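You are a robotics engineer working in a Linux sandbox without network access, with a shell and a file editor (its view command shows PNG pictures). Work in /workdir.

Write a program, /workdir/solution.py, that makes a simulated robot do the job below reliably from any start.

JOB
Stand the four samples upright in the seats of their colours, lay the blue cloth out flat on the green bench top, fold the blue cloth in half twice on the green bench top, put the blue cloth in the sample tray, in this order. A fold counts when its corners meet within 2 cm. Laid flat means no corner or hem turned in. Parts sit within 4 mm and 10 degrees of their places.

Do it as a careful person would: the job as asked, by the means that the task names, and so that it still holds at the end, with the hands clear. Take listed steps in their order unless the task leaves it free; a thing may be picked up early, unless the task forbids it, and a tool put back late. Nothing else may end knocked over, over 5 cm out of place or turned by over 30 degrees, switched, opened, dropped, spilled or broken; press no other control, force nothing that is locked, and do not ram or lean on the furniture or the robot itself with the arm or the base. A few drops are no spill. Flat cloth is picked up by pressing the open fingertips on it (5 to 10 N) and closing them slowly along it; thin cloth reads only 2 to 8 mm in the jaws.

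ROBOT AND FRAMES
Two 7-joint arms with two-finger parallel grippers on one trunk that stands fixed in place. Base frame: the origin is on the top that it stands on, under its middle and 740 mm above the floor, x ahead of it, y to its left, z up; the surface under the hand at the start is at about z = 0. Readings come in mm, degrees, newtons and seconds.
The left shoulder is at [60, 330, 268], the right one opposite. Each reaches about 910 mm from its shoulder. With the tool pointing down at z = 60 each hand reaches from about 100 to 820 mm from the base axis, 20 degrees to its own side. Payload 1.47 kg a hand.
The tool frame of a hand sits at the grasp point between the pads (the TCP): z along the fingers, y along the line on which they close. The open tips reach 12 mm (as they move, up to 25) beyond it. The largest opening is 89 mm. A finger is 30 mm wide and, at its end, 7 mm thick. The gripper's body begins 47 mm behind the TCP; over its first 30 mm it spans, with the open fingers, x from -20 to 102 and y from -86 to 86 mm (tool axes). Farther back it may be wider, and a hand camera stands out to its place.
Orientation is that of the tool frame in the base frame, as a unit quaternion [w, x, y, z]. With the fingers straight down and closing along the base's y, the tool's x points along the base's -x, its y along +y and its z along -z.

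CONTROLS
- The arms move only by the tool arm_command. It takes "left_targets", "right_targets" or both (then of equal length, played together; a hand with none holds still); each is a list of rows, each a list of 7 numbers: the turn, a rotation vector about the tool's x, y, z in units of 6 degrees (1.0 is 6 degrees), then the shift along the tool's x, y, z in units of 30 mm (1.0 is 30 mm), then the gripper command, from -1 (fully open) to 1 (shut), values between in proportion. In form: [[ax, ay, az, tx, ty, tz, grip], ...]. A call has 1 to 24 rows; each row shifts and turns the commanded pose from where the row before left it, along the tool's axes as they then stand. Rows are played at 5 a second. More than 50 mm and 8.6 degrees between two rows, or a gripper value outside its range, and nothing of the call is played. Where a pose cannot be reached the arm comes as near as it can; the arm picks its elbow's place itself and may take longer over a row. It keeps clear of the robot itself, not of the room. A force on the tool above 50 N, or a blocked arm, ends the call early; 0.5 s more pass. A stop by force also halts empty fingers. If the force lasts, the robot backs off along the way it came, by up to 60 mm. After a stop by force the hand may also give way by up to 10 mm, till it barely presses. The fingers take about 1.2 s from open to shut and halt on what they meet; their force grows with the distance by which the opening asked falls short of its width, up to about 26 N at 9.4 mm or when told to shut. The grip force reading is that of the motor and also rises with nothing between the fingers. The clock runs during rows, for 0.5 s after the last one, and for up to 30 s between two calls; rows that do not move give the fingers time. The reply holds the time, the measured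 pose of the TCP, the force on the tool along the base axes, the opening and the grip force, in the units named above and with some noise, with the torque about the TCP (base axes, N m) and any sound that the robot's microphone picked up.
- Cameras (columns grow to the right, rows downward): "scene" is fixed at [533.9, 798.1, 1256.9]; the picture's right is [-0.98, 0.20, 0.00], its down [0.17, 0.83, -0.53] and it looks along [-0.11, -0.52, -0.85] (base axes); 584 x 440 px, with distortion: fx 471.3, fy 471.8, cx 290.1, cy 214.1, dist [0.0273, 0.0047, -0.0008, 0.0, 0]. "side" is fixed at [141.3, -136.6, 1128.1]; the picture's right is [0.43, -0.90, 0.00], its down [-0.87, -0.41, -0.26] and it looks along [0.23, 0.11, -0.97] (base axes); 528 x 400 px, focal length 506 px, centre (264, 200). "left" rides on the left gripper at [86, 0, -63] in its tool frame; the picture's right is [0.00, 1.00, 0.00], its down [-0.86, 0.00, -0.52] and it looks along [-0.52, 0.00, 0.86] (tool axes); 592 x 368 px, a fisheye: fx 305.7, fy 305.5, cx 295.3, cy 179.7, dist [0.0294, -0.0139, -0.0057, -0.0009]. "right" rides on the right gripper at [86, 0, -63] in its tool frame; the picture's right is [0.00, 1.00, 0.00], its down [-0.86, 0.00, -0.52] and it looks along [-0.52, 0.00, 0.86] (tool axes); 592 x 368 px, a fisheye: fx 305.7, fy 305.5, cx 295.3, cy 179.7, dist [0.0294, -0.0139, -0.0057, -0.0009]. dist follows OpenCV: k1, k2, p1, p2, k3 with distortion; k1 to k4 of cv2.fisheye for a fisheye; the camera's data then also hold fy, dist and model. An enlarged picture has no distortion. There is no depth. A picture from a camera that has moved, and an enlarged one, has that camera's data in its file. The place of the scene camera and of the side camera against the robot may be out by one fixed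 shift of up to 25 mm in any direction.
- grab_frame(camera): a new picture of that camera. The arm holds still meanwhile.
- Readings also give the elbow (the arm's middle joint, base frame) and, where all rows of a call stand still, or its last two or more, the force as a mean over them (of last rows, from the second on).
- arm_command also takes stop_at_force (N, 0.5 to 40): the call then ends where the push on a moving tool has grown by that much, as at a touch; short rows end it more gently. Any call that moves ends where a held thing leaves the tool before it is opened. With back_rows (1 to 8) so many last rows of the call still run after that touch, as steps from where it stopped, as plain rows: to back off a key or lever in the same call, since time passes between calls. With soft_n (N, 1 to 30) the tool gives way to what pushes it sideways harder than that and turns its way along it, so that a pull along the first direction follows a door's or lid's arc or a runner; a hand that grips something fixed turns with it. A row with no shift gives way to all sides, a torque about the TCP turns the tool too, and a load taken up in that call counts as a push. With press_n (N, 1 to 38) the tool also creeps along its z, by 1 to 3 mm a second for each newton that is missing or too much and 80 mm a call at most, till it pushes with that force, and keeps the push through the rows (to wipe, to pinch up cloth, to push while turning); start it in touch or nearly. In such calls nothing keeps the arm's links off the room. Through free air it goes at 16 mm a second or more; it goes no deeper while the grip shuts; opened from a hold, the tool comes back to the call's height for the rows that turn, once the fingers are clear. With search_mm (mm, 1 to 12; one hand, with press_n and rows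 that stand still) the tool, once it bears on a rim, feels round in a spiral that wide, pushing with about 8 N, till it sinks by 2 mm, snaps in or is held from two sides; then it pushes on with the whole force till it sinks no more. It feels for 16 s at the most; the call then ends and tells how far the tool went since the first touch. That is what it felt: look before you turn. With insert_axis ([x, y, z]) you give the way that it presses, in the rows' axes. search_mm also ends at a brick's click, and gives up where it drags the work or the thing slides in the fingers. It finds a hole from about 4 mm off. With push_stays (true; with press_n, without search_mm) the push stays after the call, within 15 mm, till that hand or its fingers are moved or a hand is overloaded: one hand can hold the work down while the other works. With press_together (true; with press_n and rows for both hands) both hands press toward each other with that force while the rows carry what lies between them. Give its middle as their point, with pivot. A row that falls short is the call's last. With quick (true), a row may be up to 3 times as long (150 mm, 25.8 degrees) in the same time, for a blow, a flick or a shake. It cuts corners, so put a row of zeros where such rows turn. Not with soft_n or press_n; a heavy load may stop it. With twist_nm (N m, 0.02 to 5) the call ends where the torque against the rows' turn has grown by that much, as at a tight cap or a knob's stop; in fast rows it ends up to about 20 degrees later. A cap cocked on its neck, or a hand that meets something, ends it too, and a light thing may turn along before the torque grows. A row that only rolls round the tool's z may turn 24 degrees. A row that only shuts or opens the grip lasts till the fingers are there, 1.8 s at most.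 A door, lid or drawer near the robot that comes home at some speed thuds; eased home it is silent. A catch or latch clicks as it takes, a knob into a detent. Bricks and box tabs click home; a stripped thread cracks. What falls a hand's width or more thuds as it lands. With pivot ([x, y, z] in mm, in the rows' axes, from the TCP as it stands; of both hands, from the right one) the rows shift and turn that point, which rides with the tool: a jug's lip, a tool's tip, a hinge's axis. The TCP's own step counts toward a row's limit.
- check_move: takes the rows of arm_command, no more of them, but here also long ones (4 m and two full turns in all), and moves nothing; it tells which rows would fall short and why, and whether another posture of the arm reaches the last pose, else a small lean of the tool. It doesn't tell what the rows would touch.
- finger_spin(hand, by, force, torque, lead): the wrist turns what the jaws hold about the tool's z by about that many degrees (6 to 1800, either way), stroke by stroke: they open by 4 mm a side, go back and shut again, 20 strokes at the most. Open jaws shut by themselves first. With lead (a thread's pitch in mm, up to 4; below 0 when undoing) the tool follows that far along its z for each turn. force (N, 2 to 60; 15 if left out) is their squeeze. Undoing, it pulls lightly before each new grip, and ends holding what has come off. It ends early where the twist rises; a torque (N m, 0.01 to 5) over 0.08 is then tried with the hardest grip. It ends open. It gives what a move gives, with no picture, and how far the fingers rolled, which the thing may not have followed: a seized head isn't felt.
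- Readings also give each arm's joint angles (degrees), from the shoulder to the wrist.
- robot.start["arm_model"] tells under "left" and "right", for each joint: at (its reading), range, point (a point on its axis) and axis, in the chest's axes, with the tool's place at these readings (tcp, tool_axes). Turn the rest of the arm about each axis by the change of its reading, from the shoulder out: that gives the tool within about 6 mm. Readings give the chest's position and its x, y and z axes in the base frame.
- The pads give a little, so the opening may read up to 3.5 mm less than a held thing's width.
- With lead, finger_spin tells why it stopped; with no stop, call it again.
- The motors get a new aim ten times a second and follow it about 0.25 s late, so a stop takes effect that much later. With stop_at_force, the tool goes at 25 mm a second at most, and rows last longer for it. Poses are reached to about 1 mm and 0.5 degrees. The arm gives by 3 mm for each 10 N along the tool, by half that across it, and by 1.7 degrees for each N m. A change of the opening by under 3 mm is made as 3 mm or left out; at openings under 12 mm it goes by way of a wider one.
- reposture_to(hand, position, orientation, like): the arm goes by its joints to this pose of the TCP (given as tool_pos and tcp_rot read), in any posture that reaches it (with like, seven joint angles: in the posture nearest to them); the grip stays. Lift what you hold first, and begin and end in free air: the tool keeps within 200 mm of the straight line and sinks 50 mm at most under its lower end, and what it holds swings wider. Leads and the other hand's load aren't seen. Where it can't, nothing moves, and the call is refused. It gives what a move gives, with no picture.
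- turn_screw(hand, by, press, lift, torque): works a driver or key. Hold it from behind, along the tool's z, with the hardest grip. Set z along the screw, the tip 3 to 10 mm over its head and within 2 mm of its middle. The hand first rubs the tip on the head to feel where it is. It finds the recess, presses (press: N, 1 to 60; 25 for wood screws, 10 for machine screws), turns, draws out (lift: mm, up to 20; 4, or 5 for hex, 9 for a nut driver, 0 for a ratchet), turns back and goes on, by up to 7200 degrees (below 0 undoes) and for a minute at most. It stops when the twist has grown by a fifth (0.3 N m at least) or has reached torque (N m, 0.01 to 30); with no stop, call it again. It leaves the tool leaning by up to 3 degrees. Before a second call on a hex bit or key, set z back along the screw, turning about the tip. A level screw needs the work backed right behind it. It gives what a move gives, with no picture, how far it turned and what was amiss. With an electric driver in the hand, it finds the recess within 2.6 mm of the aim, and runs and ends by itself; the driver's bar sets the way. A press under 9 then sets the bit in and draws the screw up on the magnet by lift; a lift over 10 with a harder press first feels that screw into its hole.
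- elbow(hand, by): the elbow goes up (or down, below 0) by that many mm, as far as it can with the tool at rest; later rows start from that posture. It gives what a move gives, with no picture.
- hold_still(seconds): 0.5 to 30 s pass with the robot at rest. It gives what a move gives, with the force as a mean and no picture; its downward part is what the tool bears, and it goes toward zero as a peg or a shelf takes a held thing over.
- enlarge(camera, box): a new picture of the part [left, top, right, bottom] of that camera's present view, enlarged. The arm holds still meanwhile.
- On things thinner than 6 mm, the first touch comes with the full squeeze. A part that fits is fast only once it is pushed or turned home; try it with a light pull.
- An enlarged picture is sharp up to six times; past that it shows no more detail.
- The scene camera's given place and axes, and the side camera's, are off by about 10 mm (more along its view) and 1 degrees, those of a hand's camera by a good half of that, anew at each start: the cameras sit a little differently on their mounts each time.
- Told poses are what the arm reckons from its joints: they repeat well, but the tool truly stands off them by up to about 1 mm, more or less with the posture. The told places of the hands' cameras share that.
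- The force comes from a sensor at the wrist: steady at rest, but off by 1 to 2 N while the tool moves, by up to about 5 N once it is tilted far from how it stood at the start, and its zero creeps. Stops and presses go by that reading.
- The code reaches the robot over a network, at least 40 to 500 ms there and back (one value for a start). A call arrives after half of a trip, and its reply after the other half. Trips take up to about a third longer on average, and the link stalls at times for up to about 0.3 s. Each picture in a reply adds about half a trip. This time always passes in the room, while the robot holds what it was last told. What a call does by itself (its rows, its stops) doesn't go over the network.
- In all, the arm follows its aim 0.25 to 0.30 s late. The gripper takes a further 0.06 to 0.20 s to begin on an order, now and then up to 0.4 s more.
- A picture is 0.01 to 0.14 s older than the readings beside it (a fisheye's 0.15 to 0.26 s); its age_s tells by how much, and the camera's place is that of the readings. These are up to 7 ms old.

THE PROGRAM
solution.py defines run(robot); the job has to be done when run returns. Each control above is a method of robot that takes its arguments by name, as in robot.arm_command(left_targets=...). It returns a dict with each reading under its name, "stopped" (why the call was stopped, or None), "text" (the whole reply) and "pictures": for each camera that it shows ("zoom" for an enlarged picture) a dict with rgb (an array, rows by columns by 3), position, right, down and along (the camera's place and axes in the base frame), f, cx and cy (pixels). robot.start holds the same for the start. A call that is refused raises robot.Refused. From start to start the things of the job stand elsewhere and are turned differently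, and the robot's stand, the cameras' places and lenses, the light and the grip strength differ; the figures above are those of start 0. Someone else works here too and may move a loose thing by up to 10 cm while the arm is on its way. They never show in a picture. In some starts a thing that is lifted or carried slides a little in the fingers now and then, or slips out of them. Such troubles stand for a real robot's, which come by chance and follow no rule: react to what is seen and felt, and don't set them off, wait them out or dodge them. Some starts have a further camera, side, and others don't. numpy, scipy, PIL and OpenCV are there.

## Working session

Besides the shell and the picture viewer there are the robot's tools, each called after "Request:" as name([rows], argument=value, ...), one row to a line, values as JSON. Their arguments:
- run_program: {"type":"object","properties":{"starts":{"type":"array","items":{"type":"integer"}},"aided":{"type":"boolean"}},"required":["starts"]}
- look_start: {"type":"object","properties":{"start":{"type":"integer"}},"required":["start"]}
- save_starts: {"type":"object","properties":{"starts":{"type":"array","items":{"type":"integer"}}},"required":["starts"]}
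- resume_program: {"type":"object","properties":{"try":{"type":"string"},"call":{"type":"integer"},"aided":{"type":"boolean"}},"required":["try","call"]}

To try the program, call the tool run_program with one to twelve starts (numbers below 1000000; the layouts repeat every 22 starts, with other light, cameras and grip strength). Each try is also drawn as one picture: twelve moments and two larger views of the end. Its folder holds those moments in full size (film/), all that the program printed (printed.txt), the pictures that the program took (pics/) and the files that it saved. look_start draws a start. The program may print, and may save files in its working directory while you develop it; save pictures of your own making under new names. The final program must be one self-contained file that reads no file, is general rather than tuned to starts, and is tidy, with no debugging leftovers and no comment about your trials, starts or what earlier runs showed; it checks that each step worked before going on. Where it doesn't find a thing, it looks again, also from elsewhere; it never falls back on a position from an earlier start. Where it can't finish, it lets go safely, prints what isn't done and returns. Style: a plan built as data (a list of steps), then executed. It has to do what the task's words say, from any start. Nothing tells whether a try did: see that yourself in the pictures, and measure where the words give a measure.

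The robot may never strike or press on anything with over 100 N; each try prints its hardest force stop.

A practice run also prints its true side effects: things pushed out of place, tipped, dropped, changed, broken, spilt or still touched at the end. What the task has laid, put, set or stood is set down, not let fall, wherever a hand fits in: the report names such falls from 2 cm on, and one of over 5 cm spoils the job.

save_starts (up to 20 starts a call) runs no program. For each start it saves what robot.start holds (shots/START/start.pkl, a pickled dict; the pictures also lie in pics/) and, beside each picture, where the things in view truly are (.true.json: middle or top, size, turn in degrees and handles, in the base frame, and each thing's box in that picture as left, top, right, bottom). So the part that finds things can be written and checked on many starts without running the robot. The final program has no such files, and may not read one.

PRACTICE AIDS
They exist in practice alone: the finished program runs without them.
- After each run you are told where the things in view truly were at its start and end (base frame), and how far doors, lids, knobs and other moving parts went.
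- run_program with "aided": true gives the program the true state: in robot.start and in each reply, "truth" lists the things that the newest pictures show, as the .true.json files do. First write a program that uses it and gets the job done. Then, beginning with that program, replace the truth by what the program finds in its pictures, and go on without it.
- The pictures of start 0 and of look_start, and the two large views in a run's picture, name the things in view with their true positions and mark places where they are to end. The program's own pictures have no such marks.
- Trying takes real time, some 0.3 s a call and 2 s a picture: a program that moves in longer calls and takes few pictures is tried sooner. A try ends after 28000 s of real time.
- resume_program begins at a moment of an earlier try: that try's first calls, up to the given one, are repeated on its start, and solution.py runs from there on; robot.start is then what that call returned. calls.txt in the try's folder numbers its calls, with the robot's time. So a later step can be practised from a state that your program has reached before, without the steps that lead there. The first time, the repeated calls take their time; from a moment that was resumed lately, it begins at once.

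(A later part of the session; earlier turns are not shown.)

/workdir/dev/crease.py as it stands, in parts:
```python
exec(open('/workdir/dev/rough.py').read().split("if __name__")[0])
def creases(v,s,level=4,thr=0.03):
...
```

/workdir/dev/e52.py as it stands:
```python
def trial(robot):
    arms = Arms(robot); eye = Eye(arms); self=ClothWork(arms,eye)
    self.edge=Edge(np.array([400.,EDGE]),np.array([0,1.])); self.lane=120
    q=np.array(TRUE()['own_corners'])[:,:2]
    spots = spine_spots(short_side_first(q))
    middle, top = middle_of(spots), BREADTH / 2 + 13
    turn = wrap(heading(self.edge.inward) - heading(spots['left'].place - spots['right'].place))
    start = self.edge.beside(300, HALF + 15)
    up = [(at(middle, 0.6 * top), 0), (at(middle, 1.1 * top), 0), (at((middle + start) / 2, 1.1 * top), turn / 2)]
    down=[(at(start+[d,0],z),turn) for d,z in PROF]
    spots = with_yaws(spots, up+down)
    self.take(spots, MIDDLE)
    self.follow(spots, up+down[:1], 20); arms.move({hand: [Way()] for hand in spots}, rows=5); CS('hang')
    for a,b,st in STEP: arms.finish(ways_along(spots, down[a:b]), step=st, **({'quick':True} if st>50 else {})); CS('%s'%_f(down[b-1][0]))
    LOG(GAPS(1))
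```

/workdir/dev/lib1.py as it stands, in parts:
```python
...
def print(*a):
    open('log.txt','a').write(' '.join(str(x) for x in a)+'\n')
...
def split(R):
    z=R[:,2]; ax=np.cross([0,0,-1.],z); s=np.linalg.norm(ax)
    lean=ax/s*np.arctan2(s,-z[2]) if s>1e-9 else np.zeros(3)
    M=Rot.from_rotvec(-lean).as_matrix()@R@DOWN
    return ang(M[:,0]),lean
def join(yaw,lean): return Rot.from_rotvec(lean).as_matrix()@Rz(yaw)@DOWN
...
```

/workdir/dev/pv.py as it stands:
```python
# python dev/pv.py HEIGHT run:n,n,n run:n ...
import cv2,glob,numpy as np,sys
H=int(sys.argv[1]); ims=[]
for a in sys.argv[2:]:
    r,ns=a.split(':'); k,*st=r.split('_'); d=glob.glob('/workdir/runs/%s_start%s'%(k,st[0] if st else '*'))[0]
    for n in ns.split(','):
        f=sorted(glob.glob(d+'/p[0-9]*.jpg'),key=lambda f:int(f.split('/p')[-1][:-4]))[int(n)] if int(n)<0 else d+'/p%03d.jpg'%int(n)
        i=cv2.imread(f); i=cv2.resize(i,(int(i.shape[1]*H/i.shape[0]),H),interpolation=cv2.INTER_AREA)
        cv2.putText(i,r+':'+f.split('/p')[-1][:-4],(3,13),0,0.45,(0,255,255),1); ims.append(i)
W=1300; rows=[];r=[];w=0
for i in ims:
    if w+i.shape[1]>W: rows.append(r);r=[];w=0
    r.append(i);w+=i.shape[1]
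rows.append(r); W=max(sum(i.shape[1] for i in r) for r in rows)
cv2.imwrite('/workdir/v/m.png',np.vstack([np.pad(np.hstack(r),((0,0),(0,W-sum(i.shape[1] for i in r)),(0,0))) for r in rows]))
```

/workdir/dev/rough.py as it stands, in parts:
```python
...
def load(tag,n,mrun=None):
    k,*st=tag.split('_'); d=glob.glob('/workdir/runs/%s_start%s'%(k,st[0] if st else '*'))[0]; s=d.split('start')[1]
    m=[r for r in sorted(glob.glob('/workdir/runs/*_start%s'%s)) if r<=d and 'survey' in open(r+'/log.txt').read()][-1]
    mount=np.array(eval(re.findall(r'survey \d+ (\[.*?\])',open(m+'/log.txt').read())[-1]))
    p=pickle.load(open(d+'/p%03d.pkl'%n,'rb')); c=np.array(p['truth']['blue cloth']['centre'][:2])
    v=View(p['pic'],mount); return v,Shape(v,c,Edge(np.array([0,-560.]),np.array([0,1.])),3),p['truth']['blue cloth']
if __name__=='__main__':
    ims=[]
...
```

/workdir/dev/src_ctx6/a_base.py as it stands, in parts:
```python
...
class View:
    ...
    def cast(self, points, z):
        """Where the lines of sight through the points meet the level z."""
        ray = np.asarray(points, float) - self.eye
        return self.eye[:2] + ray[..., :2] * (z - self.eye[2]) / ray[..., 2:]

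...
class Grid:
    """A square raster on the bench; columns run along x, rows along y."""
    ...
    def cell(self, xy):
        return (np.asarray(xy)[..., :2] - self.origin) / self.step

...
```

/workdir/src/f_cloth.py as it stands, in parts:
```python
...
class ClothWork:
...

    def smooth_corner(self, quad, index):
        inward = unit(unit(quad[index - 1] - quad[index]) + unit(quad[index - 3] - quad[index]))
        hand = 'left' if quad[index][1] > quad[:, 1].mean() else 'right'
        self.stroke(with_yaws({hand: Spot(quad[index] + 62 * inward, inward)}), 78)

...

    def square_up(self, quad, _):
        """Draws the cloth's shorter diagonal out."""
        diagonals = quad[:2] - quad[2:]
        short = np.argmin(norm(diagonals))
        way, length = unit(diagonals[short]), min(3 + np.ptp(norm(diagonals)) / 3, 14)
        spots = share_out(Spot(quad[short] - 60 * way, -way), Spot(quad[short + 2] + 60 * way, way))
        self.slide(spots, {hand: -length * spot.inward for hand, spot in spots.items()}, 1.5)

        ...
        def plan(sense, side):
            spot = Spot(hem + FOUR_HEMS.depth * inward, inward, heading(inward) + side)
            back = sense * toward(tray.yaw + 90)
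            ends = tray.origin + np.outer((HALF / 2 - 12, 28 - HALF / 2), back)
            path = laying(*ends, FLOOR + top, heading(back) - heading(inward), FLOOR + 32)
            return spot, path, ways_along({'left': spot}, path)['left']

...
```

```bash
cd /workdir; for s in 66 67 70 71 72 73 74 75; do echo == $s; grep -E "STEP (lay|fold the cloth once|put)|TROUBLE|FOLD|TRAY|END real|STOPPED|NO GRIP|edge " runs/102_start$s/log.txt | cut -c1-150 | head -42; done
```

```text
== 66
#90 edge ([314,-529],[0.01,1.00]) 1.00
#90 STEP lay the cloth flat t194
#219 STEP fold the cloth once t466
#236 FOLD [0.58,-1.53,0.11,6.6] 3.6 [4.4,0.67,2.1,9.8] 0 ([-7.0,-6.0,2.0],[-7.0,-7.0,1.00])
#270 FOLD [-1.40,1.86,-3.2,5.2] 2.0 [2.1,1.73,0.77,3.7] 0 [13,9,12,5,9,7]
#289 TROUBLE check the tray a sample has left its seat 
#371 TROUBLE stand the end cap in its seat the end cap is not in its seat 
#440 TROUBLE stand the end cap in its seat the end cap is not in its seat 
#442 END real 1697
== 67
#92 edge ([331,-426],[0.01,1.00]) 1.00
#92 STEP lay the cloth flat t160
#441   STOPPED stopped in row 10 (right hand): the arm was blocked; the commanded pose is now the measured one
#818 STEP fold the cloth once t1667
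#835 FOLD [-0.74,0.10,0.31,8.8] 2.4 [1.95,0.53,0.57,9.7] 0 ([-10.0,-3.0,5.0],[0.00,-4.0,18.0])
#858 FOLD [-0.29,3.3,-2.4,3.6] 1.71 [2.9,1.64,0.43,2.7] 1 [12,12,9,10,11,10]
#862 STEP put the cloth in the tray t1771
#868 FOLD [-0.07,3.2,-2.9,3.8] 1.96 [2.9,0.91,0.97,2.6] 0 [12,12,9,10,11,10]
#897 TRAY [-26.0,170,7.8,123] 30.3 [0.61,41.5,35.2,1.75] 1328 [186,253] [14,354,299,354,300,57]
#897 TROUBLE check the cloth in the tray the cloth is not in the tray 
#899 STEP lay the cloth flat t1838
#1071   STOPPED stopped in row 2 (left hand): the arm was blocked (upper arm on the robot's body); the commanded pose is now the measured one
#1147 STEP fold the cloth once t2318
#1164 FOLD [-0.73,0.53,-1.39,7.8] 3.7 [3.4,0.56,1.03,9.7] 0 ([1.00,12.0,-1.00],[20.0,19.0,-3.0])
#1187 FOLD [-1.64,1.78,-4.1,8.4] 1.67 [6.3,1.53,0.89,1.16] 41 [5,8,32,11,29,33]
#1187 TROUBLE fold the cloth again the fold's corners do not meet 
#1189 STEP lay the cloth flat t2421
#1380 STEP fold the cloth once t2809
#1396 FOLD [-0.91,0.95,-2.2,8.3] 8.4 [13.9,4.0,9.1,3.7] 32 ([-5.0,1.00,13.0],[2.0,15.0,4.0])
#1396 TROUBLE fold the cloth once the fold's corners do not meet 
#1398 END real 6296
== 70
#96 edge ([284,-377],[0.01,1.00]) 1.00
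#96 STEP lay the cloth flat t204
#300   STOPPED stopped in row 4 (left hand): the held thing left the tool; the commanded pose is now the measured one
#398   STOPPED stopped in row 2 (right hand): the force on the tool passed its limit at 77 N (the readings are from after the stop); the commanded pos
#411   STOPPED stopped in row 3 (right hand): the arm was blocked (hand on something outside); the commanded pose is now the measured one
#412   STOPPED stopped in row 1 (right hand): the arm was blocked (hand on something outside); the commanded pose is now the measured one
#426   STOPPED stopped in row 2 (right hand): the arm was blocked (hand on something outside); the commanded pose is now the measured one
#427   STOPPED stopped in row 1 (right hand): the arm was blocked (hand on something outside); the commanded pose is now the measured one
#441   STOPPED stopped in row 2 (right hand): the arm was blocked (hand on something outside); the commanded pose is now the measured one
#442   STOPPED stopped in row 1 (right hand): the arm was blocked (hand on something outside); the commanded pose is now the measured one
#445   STOPPED stopped in row 2 (right hand): the arm was blocked (hand on something outside); the commanded pose is now the measured one
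#452   STOPPED stopped in row 3 (right hand): the arm was blocked (hand on something outside); the commanded pose is now the measured one
#453   STOPPED stopped in row 2 (right hand): the arm was blocked (hand on something outside); the commanded pose is now the measured one
#454   STOPPED stopped in row 2 (right hand): the arm was blocked (hand on something outside); the commanded pose is now the measured one
#455   STOPPED stopped in row 3 (right hand): the arm was blocked; the commanded pose is now the measured one
#456   STOPPED stopped in row 2 (right hand): the arm was blocked (hand on something outside); the commanded pose is now the measured one
#457   STOPPED stopped in row 1 (right hand): the arm was blocked (hand on something outside); the commanded pose is now the measured one
#458   STOPPED stopped in row 3 (right hand): the arm was blocked (hand on something outside); the commanded pose is now the measured one
#459   STOPPED stopped in row 3 (right hand): the arm was blocked (hand on something outside); the commanded pose is now the measured one
#460   STOPPED stopped in row 2 (right hand): the arm was blocked (hand on something outside); the commanded pose is now the measured one
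#462   STOPPED stopped in row 2 (right hand): the arm was blocked (hand on something outside); the commanded pose is now the measured one
#467   STOPPED stopped in row 3 (right hand): the arm was blocked (hand on something outside); the commanded pose is now the measured one
#479 TROUBLE lay the cloth flat the cloth does not lie flat 
#481 STEP lay the cloth flat t970
#618 STEP fold the cloth once t1285
#635 FOLD [-2.6,-0.48,0.28,0.46] 6.9 [7.7,3.4,0.67,3.9] 7 ([-6.0,2.0,-1.00],[-6.0,4.0,0.00])
#658 FOLD [-1.88,4.8,-4.9,0.87] 1.54 [3.0,3.0,1.07,2.4] 10 [5,24,6,21,8,20]
#679 TROUBLE check the tray a sample has left its seat 
#766 TROUBLE stand the handle in its seat the handle is not in its seat 
#768 END real 3334
== 71
#65   STOPPED stopped in row 4 (left hand): it sank and bears again, or is held from two sides; the commanded pose is now the measured one
#122 edge ([294,-431],[-0.01,1.00]) 1.00
#122 STEP lay the cloth flat t306
#203 STEP fold the cloth once t479
#219 FOLD [-0.43,0.86,0.01,3.3] 8.3 [2.7,0.95,1.60,10.1] 11 ([0.00,10.0,-1.00],[-2.0,2.0,-10.0])
#242 FOLD [-3.2,3.1,1.08,3.8] 2.3 [2.5,1.46,3.9,3.8] 447 [5,9,86,9,84,93]
#242 TROUBLE fold the cloth again the fold's corners do not meet 
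#244 STEP lay the cloth flat t583
#337   STOPPED stopped in row 10 (left hand): the arm was blocked; the commanded pose is now the measured one
#379 STEP fold the cloth once t875
#396 FOLD [-6.2,-0.23,-29.3,12.2] 27.0 [9.9,7.7,0.81,16.5] 390 ([13.0,10.0,1.00],[-3.0,15.0,16.0])
#396 TROUBLE fold the cloth once the fold's corners do not meet 
#398 STEP lay the cloth flat t919
#531   STOPPED stopped in row 3 (right hand): the held thing left the tool; the commanded pose is now the measured one
#707   STOPPED stopped in row 10 (left hand): the arm was blocked; the commanded pose is now the measured one
#739   STOPPED stopped in row 10 (left hand): the arm was blocked; the commanded pose is now the measured one
#944   STOPPED stopped in row 10 (right hand): the arm was blocked; the commanded pose is now the measured one
#1021 TROUBLE lay the cloth flat the cloth does not lie flat 
#1023 END real 5015
== 72
#24   STOPPED stopped in row 4 (left hand): the held thing left the tool; the commanded pose is now the measured one
#111   STOPPED stopped in row 4 (left hand): it sank and bears again, or is held from two sides; the commanded pose is now the measured one
#120 edge ([554,-380],[0.01,1.00]) 1.00
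#120 STEP lay the cloth flat t271
#273   STOPPED stopped in row 10 (right hand): the arm was blocked; the commanded pose is now the measured one
#816   STOPPED stopped in row 10 (right hand): the arm was blocked; the commanded pose is now the measured one
#855   STOPPED stopped in row 10 (left hand): the arm was blocked; the commanded pose is now the measured one
#901 TROUBLE lay the cloth flat the cloth does not lie flat 
#903 STEP lay the cloth flat t2018
#1231   STOPPED stopped in row 10 (left hand): the arm was blocked; the commanded pose is now the measured one
#1431   STOPPED stopped in row 10 (right hand): the arm was blocked; the commanded pose is now the measured one
#1519   STOPPED stopped in row 10 (right hand): the arm was blocked; the commanded pose is now the measured one
#1849   STOPPED stopped in row 10 (left hand): the arm was blocked; the commanded pose is now the measured one
#2010   STOPPED stopped in row 3 (left hand): the held thing left the tool; the commanded pose is now the measured one
#2016 TROUBLE lay the cloth flat the cloth does not lie flat 
#2018 STEP lay the cloth flat t4482
#2438   STOPPED stopped in row 10 (right hand): the arm was blocked; the commanded pose is now the measured one
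#2809   STOPPED stopped in row 8 (right hand): the arm was blocked (arm near the robot's body); the commanded pose is now the measured one
#2921 STEP fold the cloth once t6468
#2938 FOLD [0.83,-1.46,0.68,8.7] 5.0 [5.8,0.87,2.3,11.4] 98 ([-9.0,-23.0,17.0],[15.0,-21.0,22.0])
#2938 TROUBLE fold the cloth once the fold's corners do not meet 
#2940 END real 12504
== 73
#86 edge ([479,-430],[0.01,1.00]) 1.00
#86 STEP lay the cloth flat t161
#181 STEP fold the cloth once t364
#197 FOLD [-0.89,2.0,-1.73,6.1] 3.0 [2.2,3.0,2.3,2.9] 3 ([-1.00,10.0,-2.0],[5.0,3.0,0.00])
#220 FOLD [-1.95,4.1,-3.9,3.8] 2.0 [0.89,1.18,1.76,1.33] 0 [6,4,11,10,11,12]
#224 STEP put the cloth in the tray t470
#230 FOLD [-1.33,4.1,-3.8,4.2] 1.45 [1.41,1.33,1.35,1.85] 0 [6,4,11,10,11,12]
#271 TROUBLE check the samples the sample tray was not found 
#277 edge ([421,-429],[0.01,1.00]) 1.00
#277 STEP lay the cloth flat t566
#571   STOPPED stopped in row 10 (left hand): the arm was blocked; the commanded pose is now the measured one
#590 STEP fold the cloth once t1237
#607 FOLD [-1.23,-1.32,-1.06,5.0] 3.5 [7.8,0.71,1.93,1.43] 0 ([-9.0,1.00,2.0],[8.0,19.0,1.00])
#630 FOLD [-2.6,2.5,-3.2,1.68] 1.99 [2.7,2.3,1.87,3.6] 0 [8,18,22,19,19,17]
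#634 STEP put the cloth in the tray t1348
#640 FOLD [-2.8,1.13,-2.9,3.8] 1.81 [3.1,0.96,1.25,5.3] 0 [8,18,22,19,19,17]
#662 TRAY [0.18,0.36,-10.8,-30.0] 15.0 [3.0,5.1,2.3,1.84] 0 [82.8,104] [145,18,28,144,124,22]
#662 END real 3117
== 74
#87 edge ([467,-530],[0.00,1.00]) 1.00
#87 STEP lay the cloth flat t196
#223 STEP fold the cloth once t521
#240 FOLD [1.07,-0.83,0.26,7.3] 6.3 [2.7,0.70,0.77,8.3] 0 ([-6.0,-3.0,3.0],[-2.0,-8.0,1.00])
#263 FOLD [-0.72,3.9,-2.8,3.7] 1.02 [2.5,0.89,2.2,0.40] 0 [8,8,9,5,8,4]
#283 TROUBLE check the tray a sample has left its seat 
#365 TROUBLE stand the handle in its seat the handle is not in its seat 
#447 TROUBLE stand the handle in its seat the handle is not in its seat 
#449 END real 1766
== 75
#91 edge ([378,-377],[-0.00,1.00]) 1.00
#91 STEP lay the cloth flat t179
#274 STEP fold the cloth once t582
#291 FOLD [-2.4,-2.9,-2.3,7.4] 3.6 [11.4,2.1,2.4,3.6] 1 ([6.0,-7.0,0.00],[2.0,-4.0,0.00])
#314 FOLD [-3.0,2.6,-3.0,2.1] 2.7 [3.5,0.73,2.4,6.4] 1 [4,18,18,16,17,6]
#321 STEP put the cloth in the tray t698
#327 FOLD [-3.0,3.1,-2.9,1.76] 1.80 [2.2,1.00,3.1,6.1] 0 [4,18,18,16,17,6]
#350 TROUBLE put the cloth in the tray the folded cloth could not be picked up 
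#352 STEP lay the cloth flat t749
#379   STOPPED stopped in row 3 (right hand): the held thing left the tool; the commanded pose is now the measured one
#739   STOPPED stopped in row 4 (left hand): the arm was blocked (forearm on the robot's body); the commanded pose is now the measured one
#863 STEP fold the cloth once t1892
#880 FOLD [-1.23,-5.0,0.80,1.99] 3.4 [3.8,1.05,1.93,10.6] 2 ([-1.00,-3.0,-1.00],[9.0,5.0,0.00])
#913 FOLD [-3.6,2.00,-0.91,3.3] 3.4 [3.1,0.62,3.0,1.28] 0 [4,13,16,14,15,7]
#933 STEP put the cloth in the tray t2060
#939 FOLD [-3.0,1.21,-1.40,2.9] 3.4 [3.1,1.06,3.6,1.72] 0 [4,13,16,14,15,7]
#960 TRAY [-8.5,-15.9,1.07,-17.6] 10.5 [2.3,2.4,1.11,1.90] 20 [88.1,96.5] [17,8,8,10,14,5]
#960 END real 4486
```

```bash
cd /workdir; for s in 66 70 74 73 75 67; do echo == $s; sed -n '/STEP check the tray/,$p' runs/102_start$s/log.txt | grep -E "cover|outline|ends" | head -12 | awk '{printf "%s ", $0} NR%4==0{print ""}' | cut -c1-200; echo; done; python dev/pv.py 215 102_66:274 102_70:662 102_74:267 102_73:224,256 102_75:318
```

```text
== 66
#273   cover handle 724 1.00 #273   cover ferrule 215 0.98 #273   cover runner 1577 0.93 #273   cover end cap 1371 0.04 
#276 outline [346,364] 162 0.58 #279 ends (0.04,0.81) #289   cover handle 724 0.98 #289   cover ferrule 207 0.84 
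#289   cover runner 1550 0.94 #289   cover end cap 1369 0.00 #294 outline [346,364] 162 0.60 #297 ends (0.07,0.75) 

== 70
#662   cover handle 808 0.00 #662   cover ferrule 251 0.00 #662   cover runner 1562 0.00 #662   cover end cap 1403 0.60 
#665 outline [226,701] 93 0.63 #668 ends (0.03,0.82) #679   cover handle 808 0.00 #679   cover ferrule 238 0.00 
#679   cover runner 1539 0.00 #679   cover end cap 1392 0.70 #684 outline [226,703] 93 0.62 #687 ends (0.00,0.61) 

== 74
#267   cover handle 801 0.00 #267   cover ferrule 131 0.00 #267   cover runner 1485 0.03 #267   cover end cap 1326 0.25 
#270 outline [299,549] 99 0.55 #273 ends (0.89,0.05) #283   cover handle 818 0.09 #283   cover ferrule 132 0.00 
#283   cover runner 1485 0.04 #283   cover end cap 1322 0.30 #288 outline [300,548] 99 0.50 #291 ends (0.65,0.02) 

== 73
#224   cover handle 811 0.77 #224   cover ferrule 276 1.00 #224   cover runner 1572 0.98 #224   cover end cap 1400 0.95 
#247   cover handle 832 0.77 #247   cover ferrule 278 0.99 #247   cover runner 1577 0.98 #247   cover end cap 1403 0.00 
#250 outline [198,575] 177 0.45 #253 ends (0.10,0.27) #256 outline [186,575] 177 0.45 #259 ends (0.10,0.31) 

== 75
#321   cover handle 723 1.00 #321   cover ferrule 181 1.00 #321   cover runner 1501 0.99 #321   cover end cap 1387 0.92 
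#917   cover handle 790 0.16 #917   cover ferrule 245 1.00 #917   cover runner 1562 0.99 #917   cover end cap 1395 0.86 
#920 outline [214,556] 81 0.64 #923 ends (0.02,0.75) #933   cover handle 794 0.36 #933   cover ferrule 239 0.98 

== 67
#862   cover handle 600 0.87 #862   cover ferrule 73 1.00 #862   cover runner 1357 0.99 #862   cover end cap 1324 0.94 
#892   cover handle 600 0.87 #892   cover ferrule 67 1.00 #892   cover runner 1363 0.99 #892   cover end cap 1322 0.89 
[ WARN:0@0.029] global loadsave.cpp:275 findDecoder imread_('/workdir/runs/102_start66/p274.jpg'): can't open/read file: check file path/integrity
Traceback (most recent call last):
  File "/workdir/dev/pv.py", line 8, in <module>
    i=cv2.imread(f); i=cv2.resize(i,(int(i.shape[1]*H/i.shape[0]),H),interpolation=cv2.INTER_AREA)
                                         ^^^^^^^
AttributeError: 'NoneType' object has no attribute 'shape'
```

```bash
cd /workdir; python dev/pv.py 215 102_66:273 102_70:662 102_74:267 102_73:224,247,253 102_75:917 102_67:897 102_73:662 102_75:960 102_75:327 102_70:658
```

```text
(no output)
```

View /workdir/v/m.png

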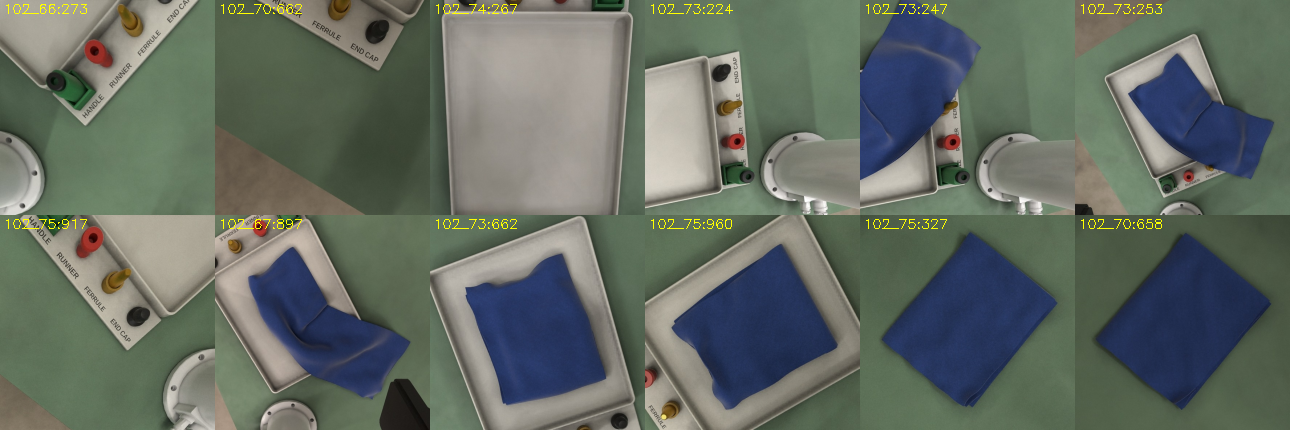

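```bash
cd /workdir; for s in 67 73 75; do echo == $s; awk '/STEP put/{p=1} /STEP check the samples|TROUBLE/{p=0} p' runs/102_start$s/log.txt | grep -v FOLD | cut -c1-130; done
```

```text
== 67
#862 STEP put the cloth in the tray t1771
#868 look 0.26 (((398,-53,8),(408,-60,9),(402,-62,1),(397,-62,10)),0.27,18.0)
#868 carry ([473,-104],[-0.04,-1.00],-182,0) 66.8 (188,188,212,304,321)
#873 pinched t1790 ([473,-101,26],[1,1,7],3.7)
#880 pinched t1801 ([474,-106,26],[2,1,5],6.5)
#881 hangs t1804 ([466,-236,210],[2,-1,-1],4.3)
#881    hangs [[441,-191,167],[441,-201,175],[399,-95,1],[399,-98,16]]
#882   TEXT left hand out of reach, approached as far as the arm can: row 1 (row 1: the arm is stretched; short by 22.0 mm and 0.0
#884 carried t1815 ([164,486,209],[1,-1,0],4.3)
#884    carried [[145,522,165],[142,516,172],[272,324,5],[260,380,1]]
== 73
#224 STEP put the cloth in the tray t470
#230 look 0.26 (((396,-60,1),(397,-66,2),(396,-56,1),(400,-61,11)),0.27,16.0)
#230 carry ([473,-105],[-0.02,-1.00],-181,0) 73.9 (222,222,250,349,367)
#235 pinched t490 ([474,-102,27],[0,1,6],5.0)
#236   TEXT left hand out of reach, approached as far as the arm can: row 13 (row 13: the arm is stretched; short by 7.0 mm and 0.
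#236 hangs t494 ([471,-233,206],[0,0,0],5.0)
#236    hangs [[396,-84,1],[397,-91,3],[424,-187,172],[417,-214,206]]
#237   TEXT left hand out of reach, approached as far as the arm can: row 1 (row 1: the arm is stretched; short by 18.0 mm and 0.0
#239 carried t505 ([181,516,210],[0,0,0],5.0)
#239    carried [[297,342,1],[296,347,1],[121,552,170],[124,526,207]]
#634 STEP put the cloth in the tray t1348
#640 look 0.26 (((391,-59,5),(398,-60,1),(402,-55,19),(407,-71,14)),0.26,19.0)
#640 carry ([469,-105],[-0.02,-1.00],-181,0) 73.9 (222,222,250,349,367)
#645 pinched t1369 ([470,-101,27],[-1,2,8],6.3)
#646   TEXT left hand out of reach, approached as far as the arm can: row 13 (row 13: the arm is stretched; short by 6.0 mm and 0.
#646 hangs t1372 ([467,-235,205],[0,0,0],5.6)
#646    hangs [[415,-197,196],[544,-189,9],[400,-218,205],[415,-223,192]]
#647   TEXT left hand out of reach, approached as far as the arm can: row 1 (row 1: the arm is stretched; short by 19.0 mm and 0.0
#649 carried t1384 ([180,516,210],[0,0,0],5.6)
#649    carried [[128,556,199],[264,536,13],[112,534,207],[128,528,196]]
== 75
#321 STEP put the cloth in the tray t698
#327 look 0.26 (((393,-7,15),(390,-9,16),(382,-12,2),(386,-16,1)),0.25,17.0)
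#327 carry ([464,-51.2],[0.03,-1.00],-179,0) 44.8 (337,337,317,263,256)
#332 pinched t719 ([464,-47,26],[0,2,5],3.7)
#339 pinched t730 ([464,-53,26],[0,1,6],4.3)
#346 pinched t742 ([466,-59,26],[0,1,5],4.3)
#933 STEP put the cloth in the tray t2060
#939 look 0.26 (((386,-7,12),(389,-4,12),(391,-13,1),(397,-10,1)),0.26,16.0)
#939 carry ([466,-52.0],[0.01,-1.00],-179,0) 43.9 (337,337,317,263,257)
#944 pinched t2083 ([468,-48,29],[-1,3,11],6.5)
#945   short 8 left [468,-185,215,-179] [60,41,-14,62,10,78,48]
#945 hangs t2086 ([466,-184,206],[0,0,0],2.8)
#945    hangs [[391,-179,188],[398,-186,182],[404,-160,179],[406,-155,179]]
#947 carried t2096 ([330,534,211],[0,0,0],2.8)
#947    carried [[316,460,191],[324,464,182],[305,465,178],[299,470,180]]
```

```bash
cd /workdir; cat > dev/sp.py <<'E'
import sys,re
# compact spread log: python dev/sp.py run from to
out=[]
lo,hi=int(sys.argv[2]),int(sys.argv[3])
for l in open('/workdir/runs/%s/log.txt'%sys.argv[1]):
    m=re.match(r'#(\d+) +(\S+) ?(.*)',l)
    if not m or not lo<=int(m[1])<=hi: continue
    n,k,r=m.groups()
    if k=='look':
        t=re.match(r'(\S+) \(\((.*)\),([\d.]+),([\d.]+)\)',r); z=re.findall(r',(-?\d+)\)',t[2])
        out.append('\n#%s %s z%s/%s'%(n,t[3],','.join(z),t[4][:-2]))
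    elif k=='quad':
        r=re.sub(r'(-?\d+\.\d+)',lambda m:str(round(float(m[1]))),r); out.append(' '+r.replace('[0,0,0,0]','-'))
    elif k=='TOUCH': out.append(' '+r.replace('smooth_corner','SM').replace('square_up','SQ').replace('tug ','T'))
    elif k in('HEM','ENDS','DRAG'): out.append(' %s %s'%(k,r.replace('True','T').replace('False','F')))
    elif k=='lay': out.append(' '+r.split()[0][0])
    elif k=='STOPPED': out.append(' STOP')
    elif k=='pinched': out.append(' p'+'/'.join(re.findall(r'\],([\d.]+)\)',r)))
print(''.join(out))
E
python dev/sp.py 102_start67 92 600; python dev/sp.py 102_start72 120 480
```

```text
#97 0.28 z3,3,41,1/61 p3.7
#113 0.27 z1,1,1,1/53 DRAG 2@1 p1.90
#129 0.53 z4,1,1,1/31 ENDS 405 1@3 3@106 p2.5/2.8 T
#146 0.49 z14,1,10,1/32 ENDS 345 0@7 3@63 p1.90/7.1 T
#163 0.34 z3,15,9,2/34 ENDS 322 1@37 3@44 p9.6/12.4 T
#180 0.29 z7,1,9,1/42 DRAG 2@2 p1.90
#196 0.33 z14,1,16,15/34 ENDS 427 0@13 2@43 p3.7/2.8 T
#213 0.48 z6,1,21,1/23 ENDS 347 3@19 0@6 p3.1/2.5 T
#231 0.78 z1,1,5,1/20 HEM 350 (F,T) 1@33 2@1 p2.5/1.90 F
#247 0.95 z8,1,6,16/21 [1,3,3,9] [17,11,16,0] [14,0,19,0] 10 19 271 (1@27,2@10,3@20,0@2) SM 0
#257 0.96 z12,1,7,15/15 [-2,9,-1,8] [6,8,15,1] [0,0,20,0] 4 16 291 (1@10,2@8,3@20,0@3) SM 2
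#267 0.96 z12,1,7,12/13 [-2,8,0,9] [6,9,10,1] [0,0,5,0] 5 17 312 (1@10,2@8,3@11,0@3) SQ 0
#278 0.98 z13,1,6,13/13 [-4,3,-2,2] [7,7,10,1] [0,0,10,0] 4 1 208 (1@8,2@5,3@12,0@2) HEM 309 (T,T) 0@3 1@8 p2.5/1.60 T
#295 0.97 z4,1,5,13/18 [3,-3,4,2] [3,11,4,18] [0,12,0,14] 9 19 0 (2@1,3@11,0@2,1@35) SM 1
#308 0.97 z4,1,5,14/18 [3,-4,4,2] [3,10,2,18] [0,12,0,15] 9 18 2 (2@1,3@10,0@2,1@35) SM 3
#318 0.98 z3,1,5,14/14 [3,-3,3,0] [4,10,2,18] [0,11,0,3] 4 15 2 (2@1,3@10,0@2,1@38) T1
#331 0.98 z1,1,5,18/18 [-1,-2,2,1] [2,11,3,19] [0,18,0,4] 5 13 5 (2@1,3@13,0@2,1@38) T2
#343 0.99 z1,1,5,17/17 [1,-4,0,-1] [3,11,3,19] [0,16,0,8] 4 12 3 (2@1,3@13,0@2,1@39) T3
#356 0.99 z1,1,5,18/18 [-2,0,0,-2] [2,11,2,19] [0,14,0,11] 4 11 3 (2@2,3@13,0@3,1@39) T0
#369 0.99 z1,1,4,17/17 [0,-3,2,-2] [2,11,3,19] [0,21,0,9] 4 12 6 (2@1,3@13,0@3,1@38) HEM 310 (T,T) 2@3 3@12 p9.3/2.5 F
#388 0.95 z2,1,1,28/29 [3,15,1,-4] [6,14,4,20] [0,5,0,12] 9 34 335 (2@3,3@29,0@3,1@40) T2
#401 0.99 z1,1,1,21/21 [3,2,-2,-2] [2,8,3,20] [0,7,0,9] 6 17 18 (2@2,3@15,0@3,1@40) SM 1
#414 0.99 z1,1,1,11/11 [3,-1,-1,-1] [2,5,3,21] [0,0,0,10] 7 14 0 (2@3,3@3,0@2,1@41) SM 3
#424 0.99 z1,1,1,11/11 [3,-1,-1,-1] [2,5,4,20] [0,0,0,10] 5 13 0 (2@2,3@4,0@2,1@39) T0
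#437 0.99 z1,1,3,13/13 [2,-3,0,-2] [1,5,2,21] [0,0,0,10] 5 12 0 (2@3,3@4,0@1,1@40) T1 STOP
#448 0.98 z1,1,3,12/12 [5,0,-2,1] [1,4,3,20] [0,0,0,9] 5 16 0 (2@3,3@4,0@3,1@39) SQ 0
#461 0.99 z1,1,2,15/15 [-1,-2,-3,-2] [0,5,2,21] [0,0,0,8] 6 2 0 (2@3,3@6,0@3,1@41) HEM 314 (T,T) 2@3 3@7 p1.90/2.5 F
#480 0.96 z1,1,8,26/26 [6,7,-3,5] [3,12,2,23] [0,0,0,8] 8 6 460 (2@3,3@20,0@2,1@42) T2
#493 0.99 z1,1,9,19/19 [4,-2,-5,-2] [3,7,2,24] [0,0,0,16] 7 2 27 (2@2,3@8,0@2,1@42) SM 3
#503 0.99 z1,1,9,20/20 [3,0,-4,-1] [5,7,2,23] [0,0,0,16] 7 4 37 (2@4,3@9,0@1,1@43) T0
#516 0.98 z1,1,6,11/11 [-1,-3,-1,-2] [2,5,2,22] [0,0,0,12] 6 4 0 (2@2,3@3,0@1,1@42) T1
#526 0.99 z1,1,6,11/11 [2,-4,-3,-1] [1,4,3,22] [0,0,0,15] 7 6 0 (2@2,3@3,0@1,1@41) HEM 307 (T,T) 2@0 3@3 p1.90/2.5 F
#545 0.95 z4,1,9,9/13 [2,9,-1,5] [6,8,2,22] [0,0,0,17] 8 8 358 (2@5,3@14,0@2,1@42) T2
#558 0.98 z3,1,9,9/11 [2,-1,-2,2] [4,8,2,23] [0,0,0,9] 8 3 31 (2@3,3@7,0@2,1@42) SM 3
#568 0.98 z3,1,9,9/11 [2,-1,-2,1] [5,8,1,23] [0,0,0,11] 8 4 28 (2@4,3@7,0@1,1@42) T0
#581 0.99 z3,1,6,11/11 [1,-1,-2,-2] [2,6,1,23] [0,0,0,22] 7 4 1 (2@4,3@4,0@1,1@42) T1
#591 0.99 z3,1,6,12/12 [-1,-3,-2,1] [2,4,1,23] [0,0,0,16] 7 2 0 (2@3,3@4,0@2,1@42) HEM 310 (T,T) 2@1 3@4 p1.90/1.90 F

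#125 0.23 z3,25,3,2/67 p7.5
#141 0.25 z14,1,1,2/59 DRAG 3@3 p2.3
#157 0.63 z22,1,4,2/39 HEM 252 (T,F) 2@2 3@46 p2.1/2.1 F
#174 0.90 z1,1,4,22/30 [0,36,13,0] [9,25,2,7] [0,19,0,0] 17 14 485 (2@15,3@45,0@7,1@6) HEM 373 (T,T) 1@4 2@20 p1.60/2.1 T
#191 0.96 z1,1,6,20/20 [-1,7,6,-4] [36,1,5,3] [46,0,0,0] 14 0 210 (3@56,0@3,1@5,2@6) HEM 294 (T,T) 0@3 1@13 p2.3/2.3 T
#209 0.95 z1,1,9,17/17 [-4,17,7,-2] [3,36,3,12] [0,48,0,0] 15 20 204 (2@6,3@58,0@14,1@10) HEM 360 (F,T) 1@29 2@4 p2.1/2.1 T
#226 0.97 z1,1,9,26/26 [-3,10,4,-1] [35,2,5,4] [46,0,0,0] 14 0 139 (3@49,0@1,1@6,2@3) HEM 383 (T,T) 1@13 2@0 p2.1/2.3 T
#242 0.95 z1,1,14,26/26 [-4,14,5,-2] [35,1,10,2] [44,0,0,0] 14 4 133 (3@47,0@1,1@12,2@3) HEM 330 (F,T) 3@44 0@1 p2.1/2.3 F
#259 0.93 z7,1,9,24/24 [1,22,4,14] [22,6,3,1] [16,0,0,0] 6 0 580 (3@45,0@17,1@1,2@1) SM 0
#269 0.93 z6,1,9,13/16 [1,22,1,13] [18,6,4,1] [10,0,0,0] 8 4 591 (3@43,0@18,1@2,2@3) T1 STOP
#279 0.97 z2,1,10,11/12 [4,6,-5,6] [26,3,5,1] [33,0,0,0] 6 6 285 (3@49,0@5,1@4,2@1) T2
#289 0.98 z1,1,5,11/12 [4,4,-6,2] [26,3,2,1] [38,0,0,0] 6 1 249 (3@49,0@4,1@2,2@2) HEM 395 (T,T) 1@1 2@1 p2.1/2.1 T
#305 0.95 z2,1,21,11/21 [1,9,0,5] [30,2,6,7] [41,0,0,0] 9 3 221 (3@53,0@3,1@10,2@12) T0
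#315 0.98 z2,1,14,4/14 [-5,3,0,4] [30,0,2,1] [49,0,0,0] 10 0 120 (3@57,0@2,1@5,2@2) SM 0
#325 0.98 z2,1,14,16/16 [-3,3,0,5] [29,0,2,3] [50,0,0,0] 9 2 179 (3@49,0@2,1@5,2@4) T2
#335 0.98 z3,1,9,15/15 [1,2,-4,1] [30,0,1,1] [38,0,0,0] 11 1 166 (3@51,0@2,1@2,2@1) HEM 393 (T,T) 1@2 2@2 p2.1/2.1 T
#351 0.96 z3,1,21,17/21 [-1,5,0,6] [30,1,6,6] [44,0,0,0] 10 1 192 (3@51,0@3,1@10,2@12) T0
#361 0.98 z2,1,21,4/21 [-3,2,0,2] [31,1,2,4] [51,0,0,0] 12 2 116 (3@58,0@3,1@4,2@9) SM 0
#371 0.99 z2,1,20,15/20 [-3,2,-2,4] [29,1,2,4] [42,0,0,0] 9 1 186 (3@50,0@3,1@4,2@8) T2
#381 1.00 z2,1,8,15/15 [0,2,-5,-1] [31,1,2,1] [23,0,0,0] 11 1 173 (3@50,0@2,1@3,2@1) HEM 395 (T,T) 1@2 2@1 p2.1/2.1 T
#397 0.98 z3,1,12,17/17 [-2,11,-1,2] [31,1,3,5] [50,0,0,0] 10 4 186 (3@52,0@3,1@13,2@5) T0
#407 0.99 z2,1,10,5/10 [-4,2,0,2] [32,1,2,3] [50,0,0,0] 12 0 137 (3@57,0@3,1@4,2@4) SM 0
#417 0.99 z2,1,10,11/12 [-3,2,-1,3] [30,1,2,4] [22,0,0,0] 11 1 186 (3@53,0@3,1@5,2@4) T2
#427 1.00 z2,1,6,11/12 [1,2,-5,1] [30,1,2,2] [23,0,0,0] 10 4 177 (3@52,0@3,1@4,2@2) HEM 393 (T,T) 1@2 2@2 p2.1/3.1 T
#443 0.97 z3,1,13,18/18 [-1,17,0,6] [31,1,1,5] [41,0,0,0] 11 8 184 (3@51,0@1,1@17,2@7) T0
#453 0.98 z1,1,16,10/16 [-3,2,-1,5] [30,1,2,2] [26,0,0,0] 13 4 208 (3@55,0@3,1@5,2@5) SM 0
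#463 0.99 z2,1,15,12/15 [-5,4,-2,4] [27,1,2,3] [40,0,0,0] 11 1 166 (3@51,0@3,1@5,2@5) T2
#473 1.00 z2,1,9,12/12 [0,3,-5,0] [28,1,1,3] [39,0,0,0] 11 3 168 (3@51,0@3,1@4,2@3) HEM 393 (T,T) 1@2 2@4 p2.1/2.3 T
```

```bash
cd /workdir; cat > dev/cz.py <<'E'
# zoom on a true corner: python dev/cz.py 102_67:295:1 ...
exec(open('/workdir/dev/rough.py').read().split("if __name__")[0])
ims=[]
for a in sys.argv[1:]:
    r,ns,c=a.split(':')
    for n in ns.split(','):
        v,s,t=load(r,int(n)); C=np.array(t['own_corners']); g=Grid(C[int(c),:2],70,0.65)
        im=v.plan(g,4).astype(np.float32); im=np.uint8(np.clip(im/np.percentile(im[...,2],98)*235,0,255))[...,::-1].copy()
        p=g.cell(v.cast(C[int(c)].astype(float),4)); cv2.circle(im,tuple(int(x) for x in p),3,(0,0,255),1)
        im=im[::-1].copy(); cv2.putText(im,'%s:%s z%d'%(r,n,C[int(c),2]),(3,13),0,0.42,(0,255,255),1); ims.append(im)
while len(ims)%6: ims.append(0*ims[0])
cv2.imwrite('/workdir/v/m.png',np.vstack([np.hstack(ims[k:k+6]) for k in range(0,len(ims),6)]))
E
python dev/cz.py 102_67:231,247,278,295,369,526:1 102_72:157,174,191,259,315,325:3; for s in 66 70 71 73 74 75; do echo "== $s"; n=$(grep -m1 "STEP fold the cloth once" runs/102_start$s/log.txt | cut -d' ' -f1 | tr -d '#'); [ $s = 70 ] && n=412; python dev/sp.py 102_start$s 90 $n; done
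```

```text
== 66

#95 0.22 z1,24,63,2/68 p6.5
#111 0.25 z1,1,1,12/43 DRAG 2@12 p2.9
#127 0.38 z1,40,10,9/42 ENDS 382 0@1 2@48 p1.70/2.9 T
#144 0.52 z1,1,2,6/30 HEM 277 (F,T) 0@16 1@1 p2.4/2.4 F
#161 0.86 z6,1,1,1/16 HEM 303 (T,T) 2@36 3@29 p2.9/3.1 T
#178 0.85 z5,1,1,1/33 [5,42,6,38] [2,4,14,12] - 7 19 188 (0@2,1@7,2@27,3@24) HEM 304 (T,T) 0@1 1@4 p2.4/2.4 F
#195 0.94 z1,1,16,1/16 [8,-2,2,20] [2,7,15,4] - 9 4 369 (0@19,1@6,2@18,3@1) T2
#206 0.97 z4,1,16,1/16 [6,2,0,2] [3,4,13,3] - 4 17 20 (0@5,1@7,2@16,3@0) SQ 0
#219 0.99 z3,1,16,1/16 [2,4,-2,1] [2,5,12,4] - 2 0 18 (0@4,1@7,2@15,3@1)
== 70

#101 0.26 z1,28,1,1/66 p7.2
#117 0.21 z20,1,17,1/48 DRAG 3@23 p2.4
#133 0.38 z20,31,1,26/40 ENDS 353 1@26 3@42 p2.4/2.8 T
#150 0.49 z7,3,18,32/32 HEM 246 (T,F) 0@7 3@62 p2.4/6.8 F
#169 0.79 z1,1,15,4/28 HEM 333 (T,T) 1@43 2@3 p2.0/2.4 T
#186 0.84 z1,2,13,19/22 HEM 293 (T,T) 0@24 1@42 p4.4/6.0 T
#204 0.83 z1,16,23,18/23 HEM 300 (T,T) 2@8 3@4 p2.0/2.0 F
#223 0.93 z2,1,4,18/18 [4,-1,5,20] [1,7,3,39] [0,0,0,48] 22 19 247 (2@18,3@9,0@3,1@61) HEM 360 (F,T) 3@25 0@8 p2.8/1.60 T
#240 0.95 z4,1,14,7/16 [1,0,5,3] [40,3,4,2] [42,0,0,0] 21 5 56 (1@62,2@3,3@3,0@10) HEM 314 (T,T) 2@3 3@3 p2.4/2.0 T
#258 0.93 z12,1,1,17/17 [4,19,3,10] [3,36,1,1] [0,46,0,0] 18 2 230 (0@6,1@57,2@15,3@11) HEM 397 (T,T) 3@10 0@8 p2.0/2.0 T
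#275 0.93 z3,1,7,19/19 [2,23,2,11] [38,3,1,1] [41,0,0,0] 20 6 91 (1@59,2@4,3@23,0@16) HEM 313 (F,T) 1@54 2@3 p2.0/2.4 F
#294 0.87 z1,5,1,1/24 [52,18,19,0] [21,2,5,2] - 17 8 470 (1@62,2@12,3@4,0@14) HEM 386 (T,T) 3@4 0@3 p6.8/2.4 STOP T
#311 0.40 z2,1,1,24/48 ENDS 383 0@84 3@7 p3.6/2.0 T
#329 0.52 z5,12,1,2/31 HEM 277 (T,F) 0@7 3@44 p2.0/2.4 F
#346 0.88 z1,1,1,1/18 [13,35,6,36] [12,4,0,4] [8,0,0,0] 7 12 232 (2@11,3@3,0@15,1@31) HEM 297 (T,T) 0@22 1@29 p2.4/3.2 T
#365 0.86 z1,1,1,1/22 HEM 304 (T,T) 2@4 3@4 p2.0/2.0 F
#387 0.23 z15,1,7,1/43 ENDS 306 0@71 2@31 STOP
#404 0.23 z15,1,7,1/43 DRAG 0@70 STOP STOP
== 71

#127 0.20 z1,7,52,2/67 p3.2
#143 0.21 z16,1,2,1/51 DRAG 3@0 p2.7
#159 0.57 z2,1,7,2/32 HEM 336 (F,T) 3@44 0@63 p2.4/2.4 T
#177 0.83 z3,1,5,2/33 HEM 388 (T,T) 1@19 2@3 p2.0/2.4 F
#193 0.97 z3,1,19,1/19 [1,8,2,2] [16,3,2,2] - 8 4 156 (1@28,2@12,3@1,0@1) T2
#203 1.00 z3,1,12,1/12 [0,0,0,3] [7,4,1,1] - 2 1 9 (1@5,2@4,3@2,0@2)
== 73

#91 0.29 z1,13,1,1/53 p7.6
#107 0.29 z1,3,1,1/41 DRAG 3@1 p2.3
#123 0.60 z3,1,1,22/45 HEM 352 (F,T) 3@47 0@97 p2.3/2.0 T
#139 0.74 z13,3,1,31/31 HEM 381 (T,T) 3@25 0@80 p2.0/2.0 T
#155 0.78 z2,1,1,31/31 HEM 393 (T,T) 1@2 2@1 p2.0/2.0 F
#171 0.97 z1,1,1,20/20 [0,0,-2,5] [14,3,8,2] - 11 0 267 (1@13,2@3,3@12,0@0) T2
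#181 0.97 z1,1,1,7/9 [-1,-1,-5,1] [7,1,3,2] - 3 4 39 (1@7,2@1,3@3,0@0)
== 74

#92 0.23 z1,3,66,1/70 p7.3
#108 0.24 z1,3,30,1/55 DRAG 3@13 p3.1
#124 0.54 z1,1,1,1/37 ENDS 418 1@16 3@55 p10.4/2.9 T
#141 0.57 z1,1,1,2/20 HEM 317 (F,T) 1@39 2@3 p2.3/2.3 F
#159 0.93 z1,5,9,3/18 [14,4,4,11] [28,5,7,1] [8,0,0,0] 8 18 52 (1@46,2@9,3@6,0@4) SM 0
#169 0.94 z1,4,7,3/20 [5,5,4,9] [26,3,6,2] [46,0,0,0] 8 24 16 (1@49,2@7,3@6,0@5) SQ 0
#182 0.97 z1,1,6,3/21 [2,1,-2,6] [24,2,4,1] [34,0,0,0] 8 6 1 (1@45,2@3,3@4,0@2) HEM 313 (T,T) 2@1 3@2 p2.1/2.1 T
#200 0.95 z1,1,1,1/19 [2,18,7,-6] [2,14,1,7] [0,1,0,0] 5 16 32 (0@1,1@17,2@8,3@5) T0
#213 0.97 z1,1,1,1/12 [7,0,1,2] [0,8,1,4] - 5 8 0 (0@3,1@8,2@1,3@2) T1
#223 0.99 z1,1,1,1/9 [-1,-2,-1,4] [1,5,2,3] - 4 3 0 (0@3,1@4,2@2,3@2)
== 75

#96 0.21 z1,31,59,2/66 p4.3
#112 0.26 z1,1,1,2/47 DRAG 1@77 p1.90
#128 0.33 z7,15,1,19/35 ENDS 353 0@3 2@25 p3.1/2.8 T
#147 0.33 z1,5,26,1/28 ENDS 386 0@101 2@62 p1.90/8.7 T
#164 0.63 z20,8,12,2/26 HEM 277 (F,T) 0@108 3@1 p2.5/2.5 F
#183 0.70 z21,27,3,1/31 HEM 304 (T,T) 3@1 2@3 p1.90/1.90 T
#201 0.93 z8,1,1,3/18 [3,18,8,12] [24,11,1,5] [46,0,0,0] 7 5 14 (1@44,0@7,3@11,2@10) T0
#212 0.97 z3,1,1,1/9 [3,0,4,0] [21,6,4,3] [15,0,0,0] 5 4 0 (1@41,0@4,3@1,2@2) SM 0
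#222 0.97 z3,1,1,1/9 [2,0,5,0] [22,4,4,2] [12,0,0,0] 4 1 0 (1@41,0@2,3@1,2@3) T1
#232 1.00 z2,1,1,1/9 [0,-3,2,4] [22,4,5,2] [23,0,0,0] 3 2 0 (1@41,0@1,3@2,2@3) T2
#242 1.00 z3,1,1,1/8 [3,0,-1,-4] [22,4,4,2] [17,0,0,0] 2 4 0 (1@41,0@3,3@0,2@1) HEM 312 (T,T) 3@1 2@0 p1.90/2.5 T
#261 0.96 z5,1,1,1/17 [6,14,0,14] [6,3,1,4] - 2 0 0 (1@6,0@2,3@11,2@7) T0
#274 1.00 z4,1,1,1/10 [-1,0,2,-5] [7,4,2,3] - 3 4 0 (1@5,0@1,3@1,2@2)
```

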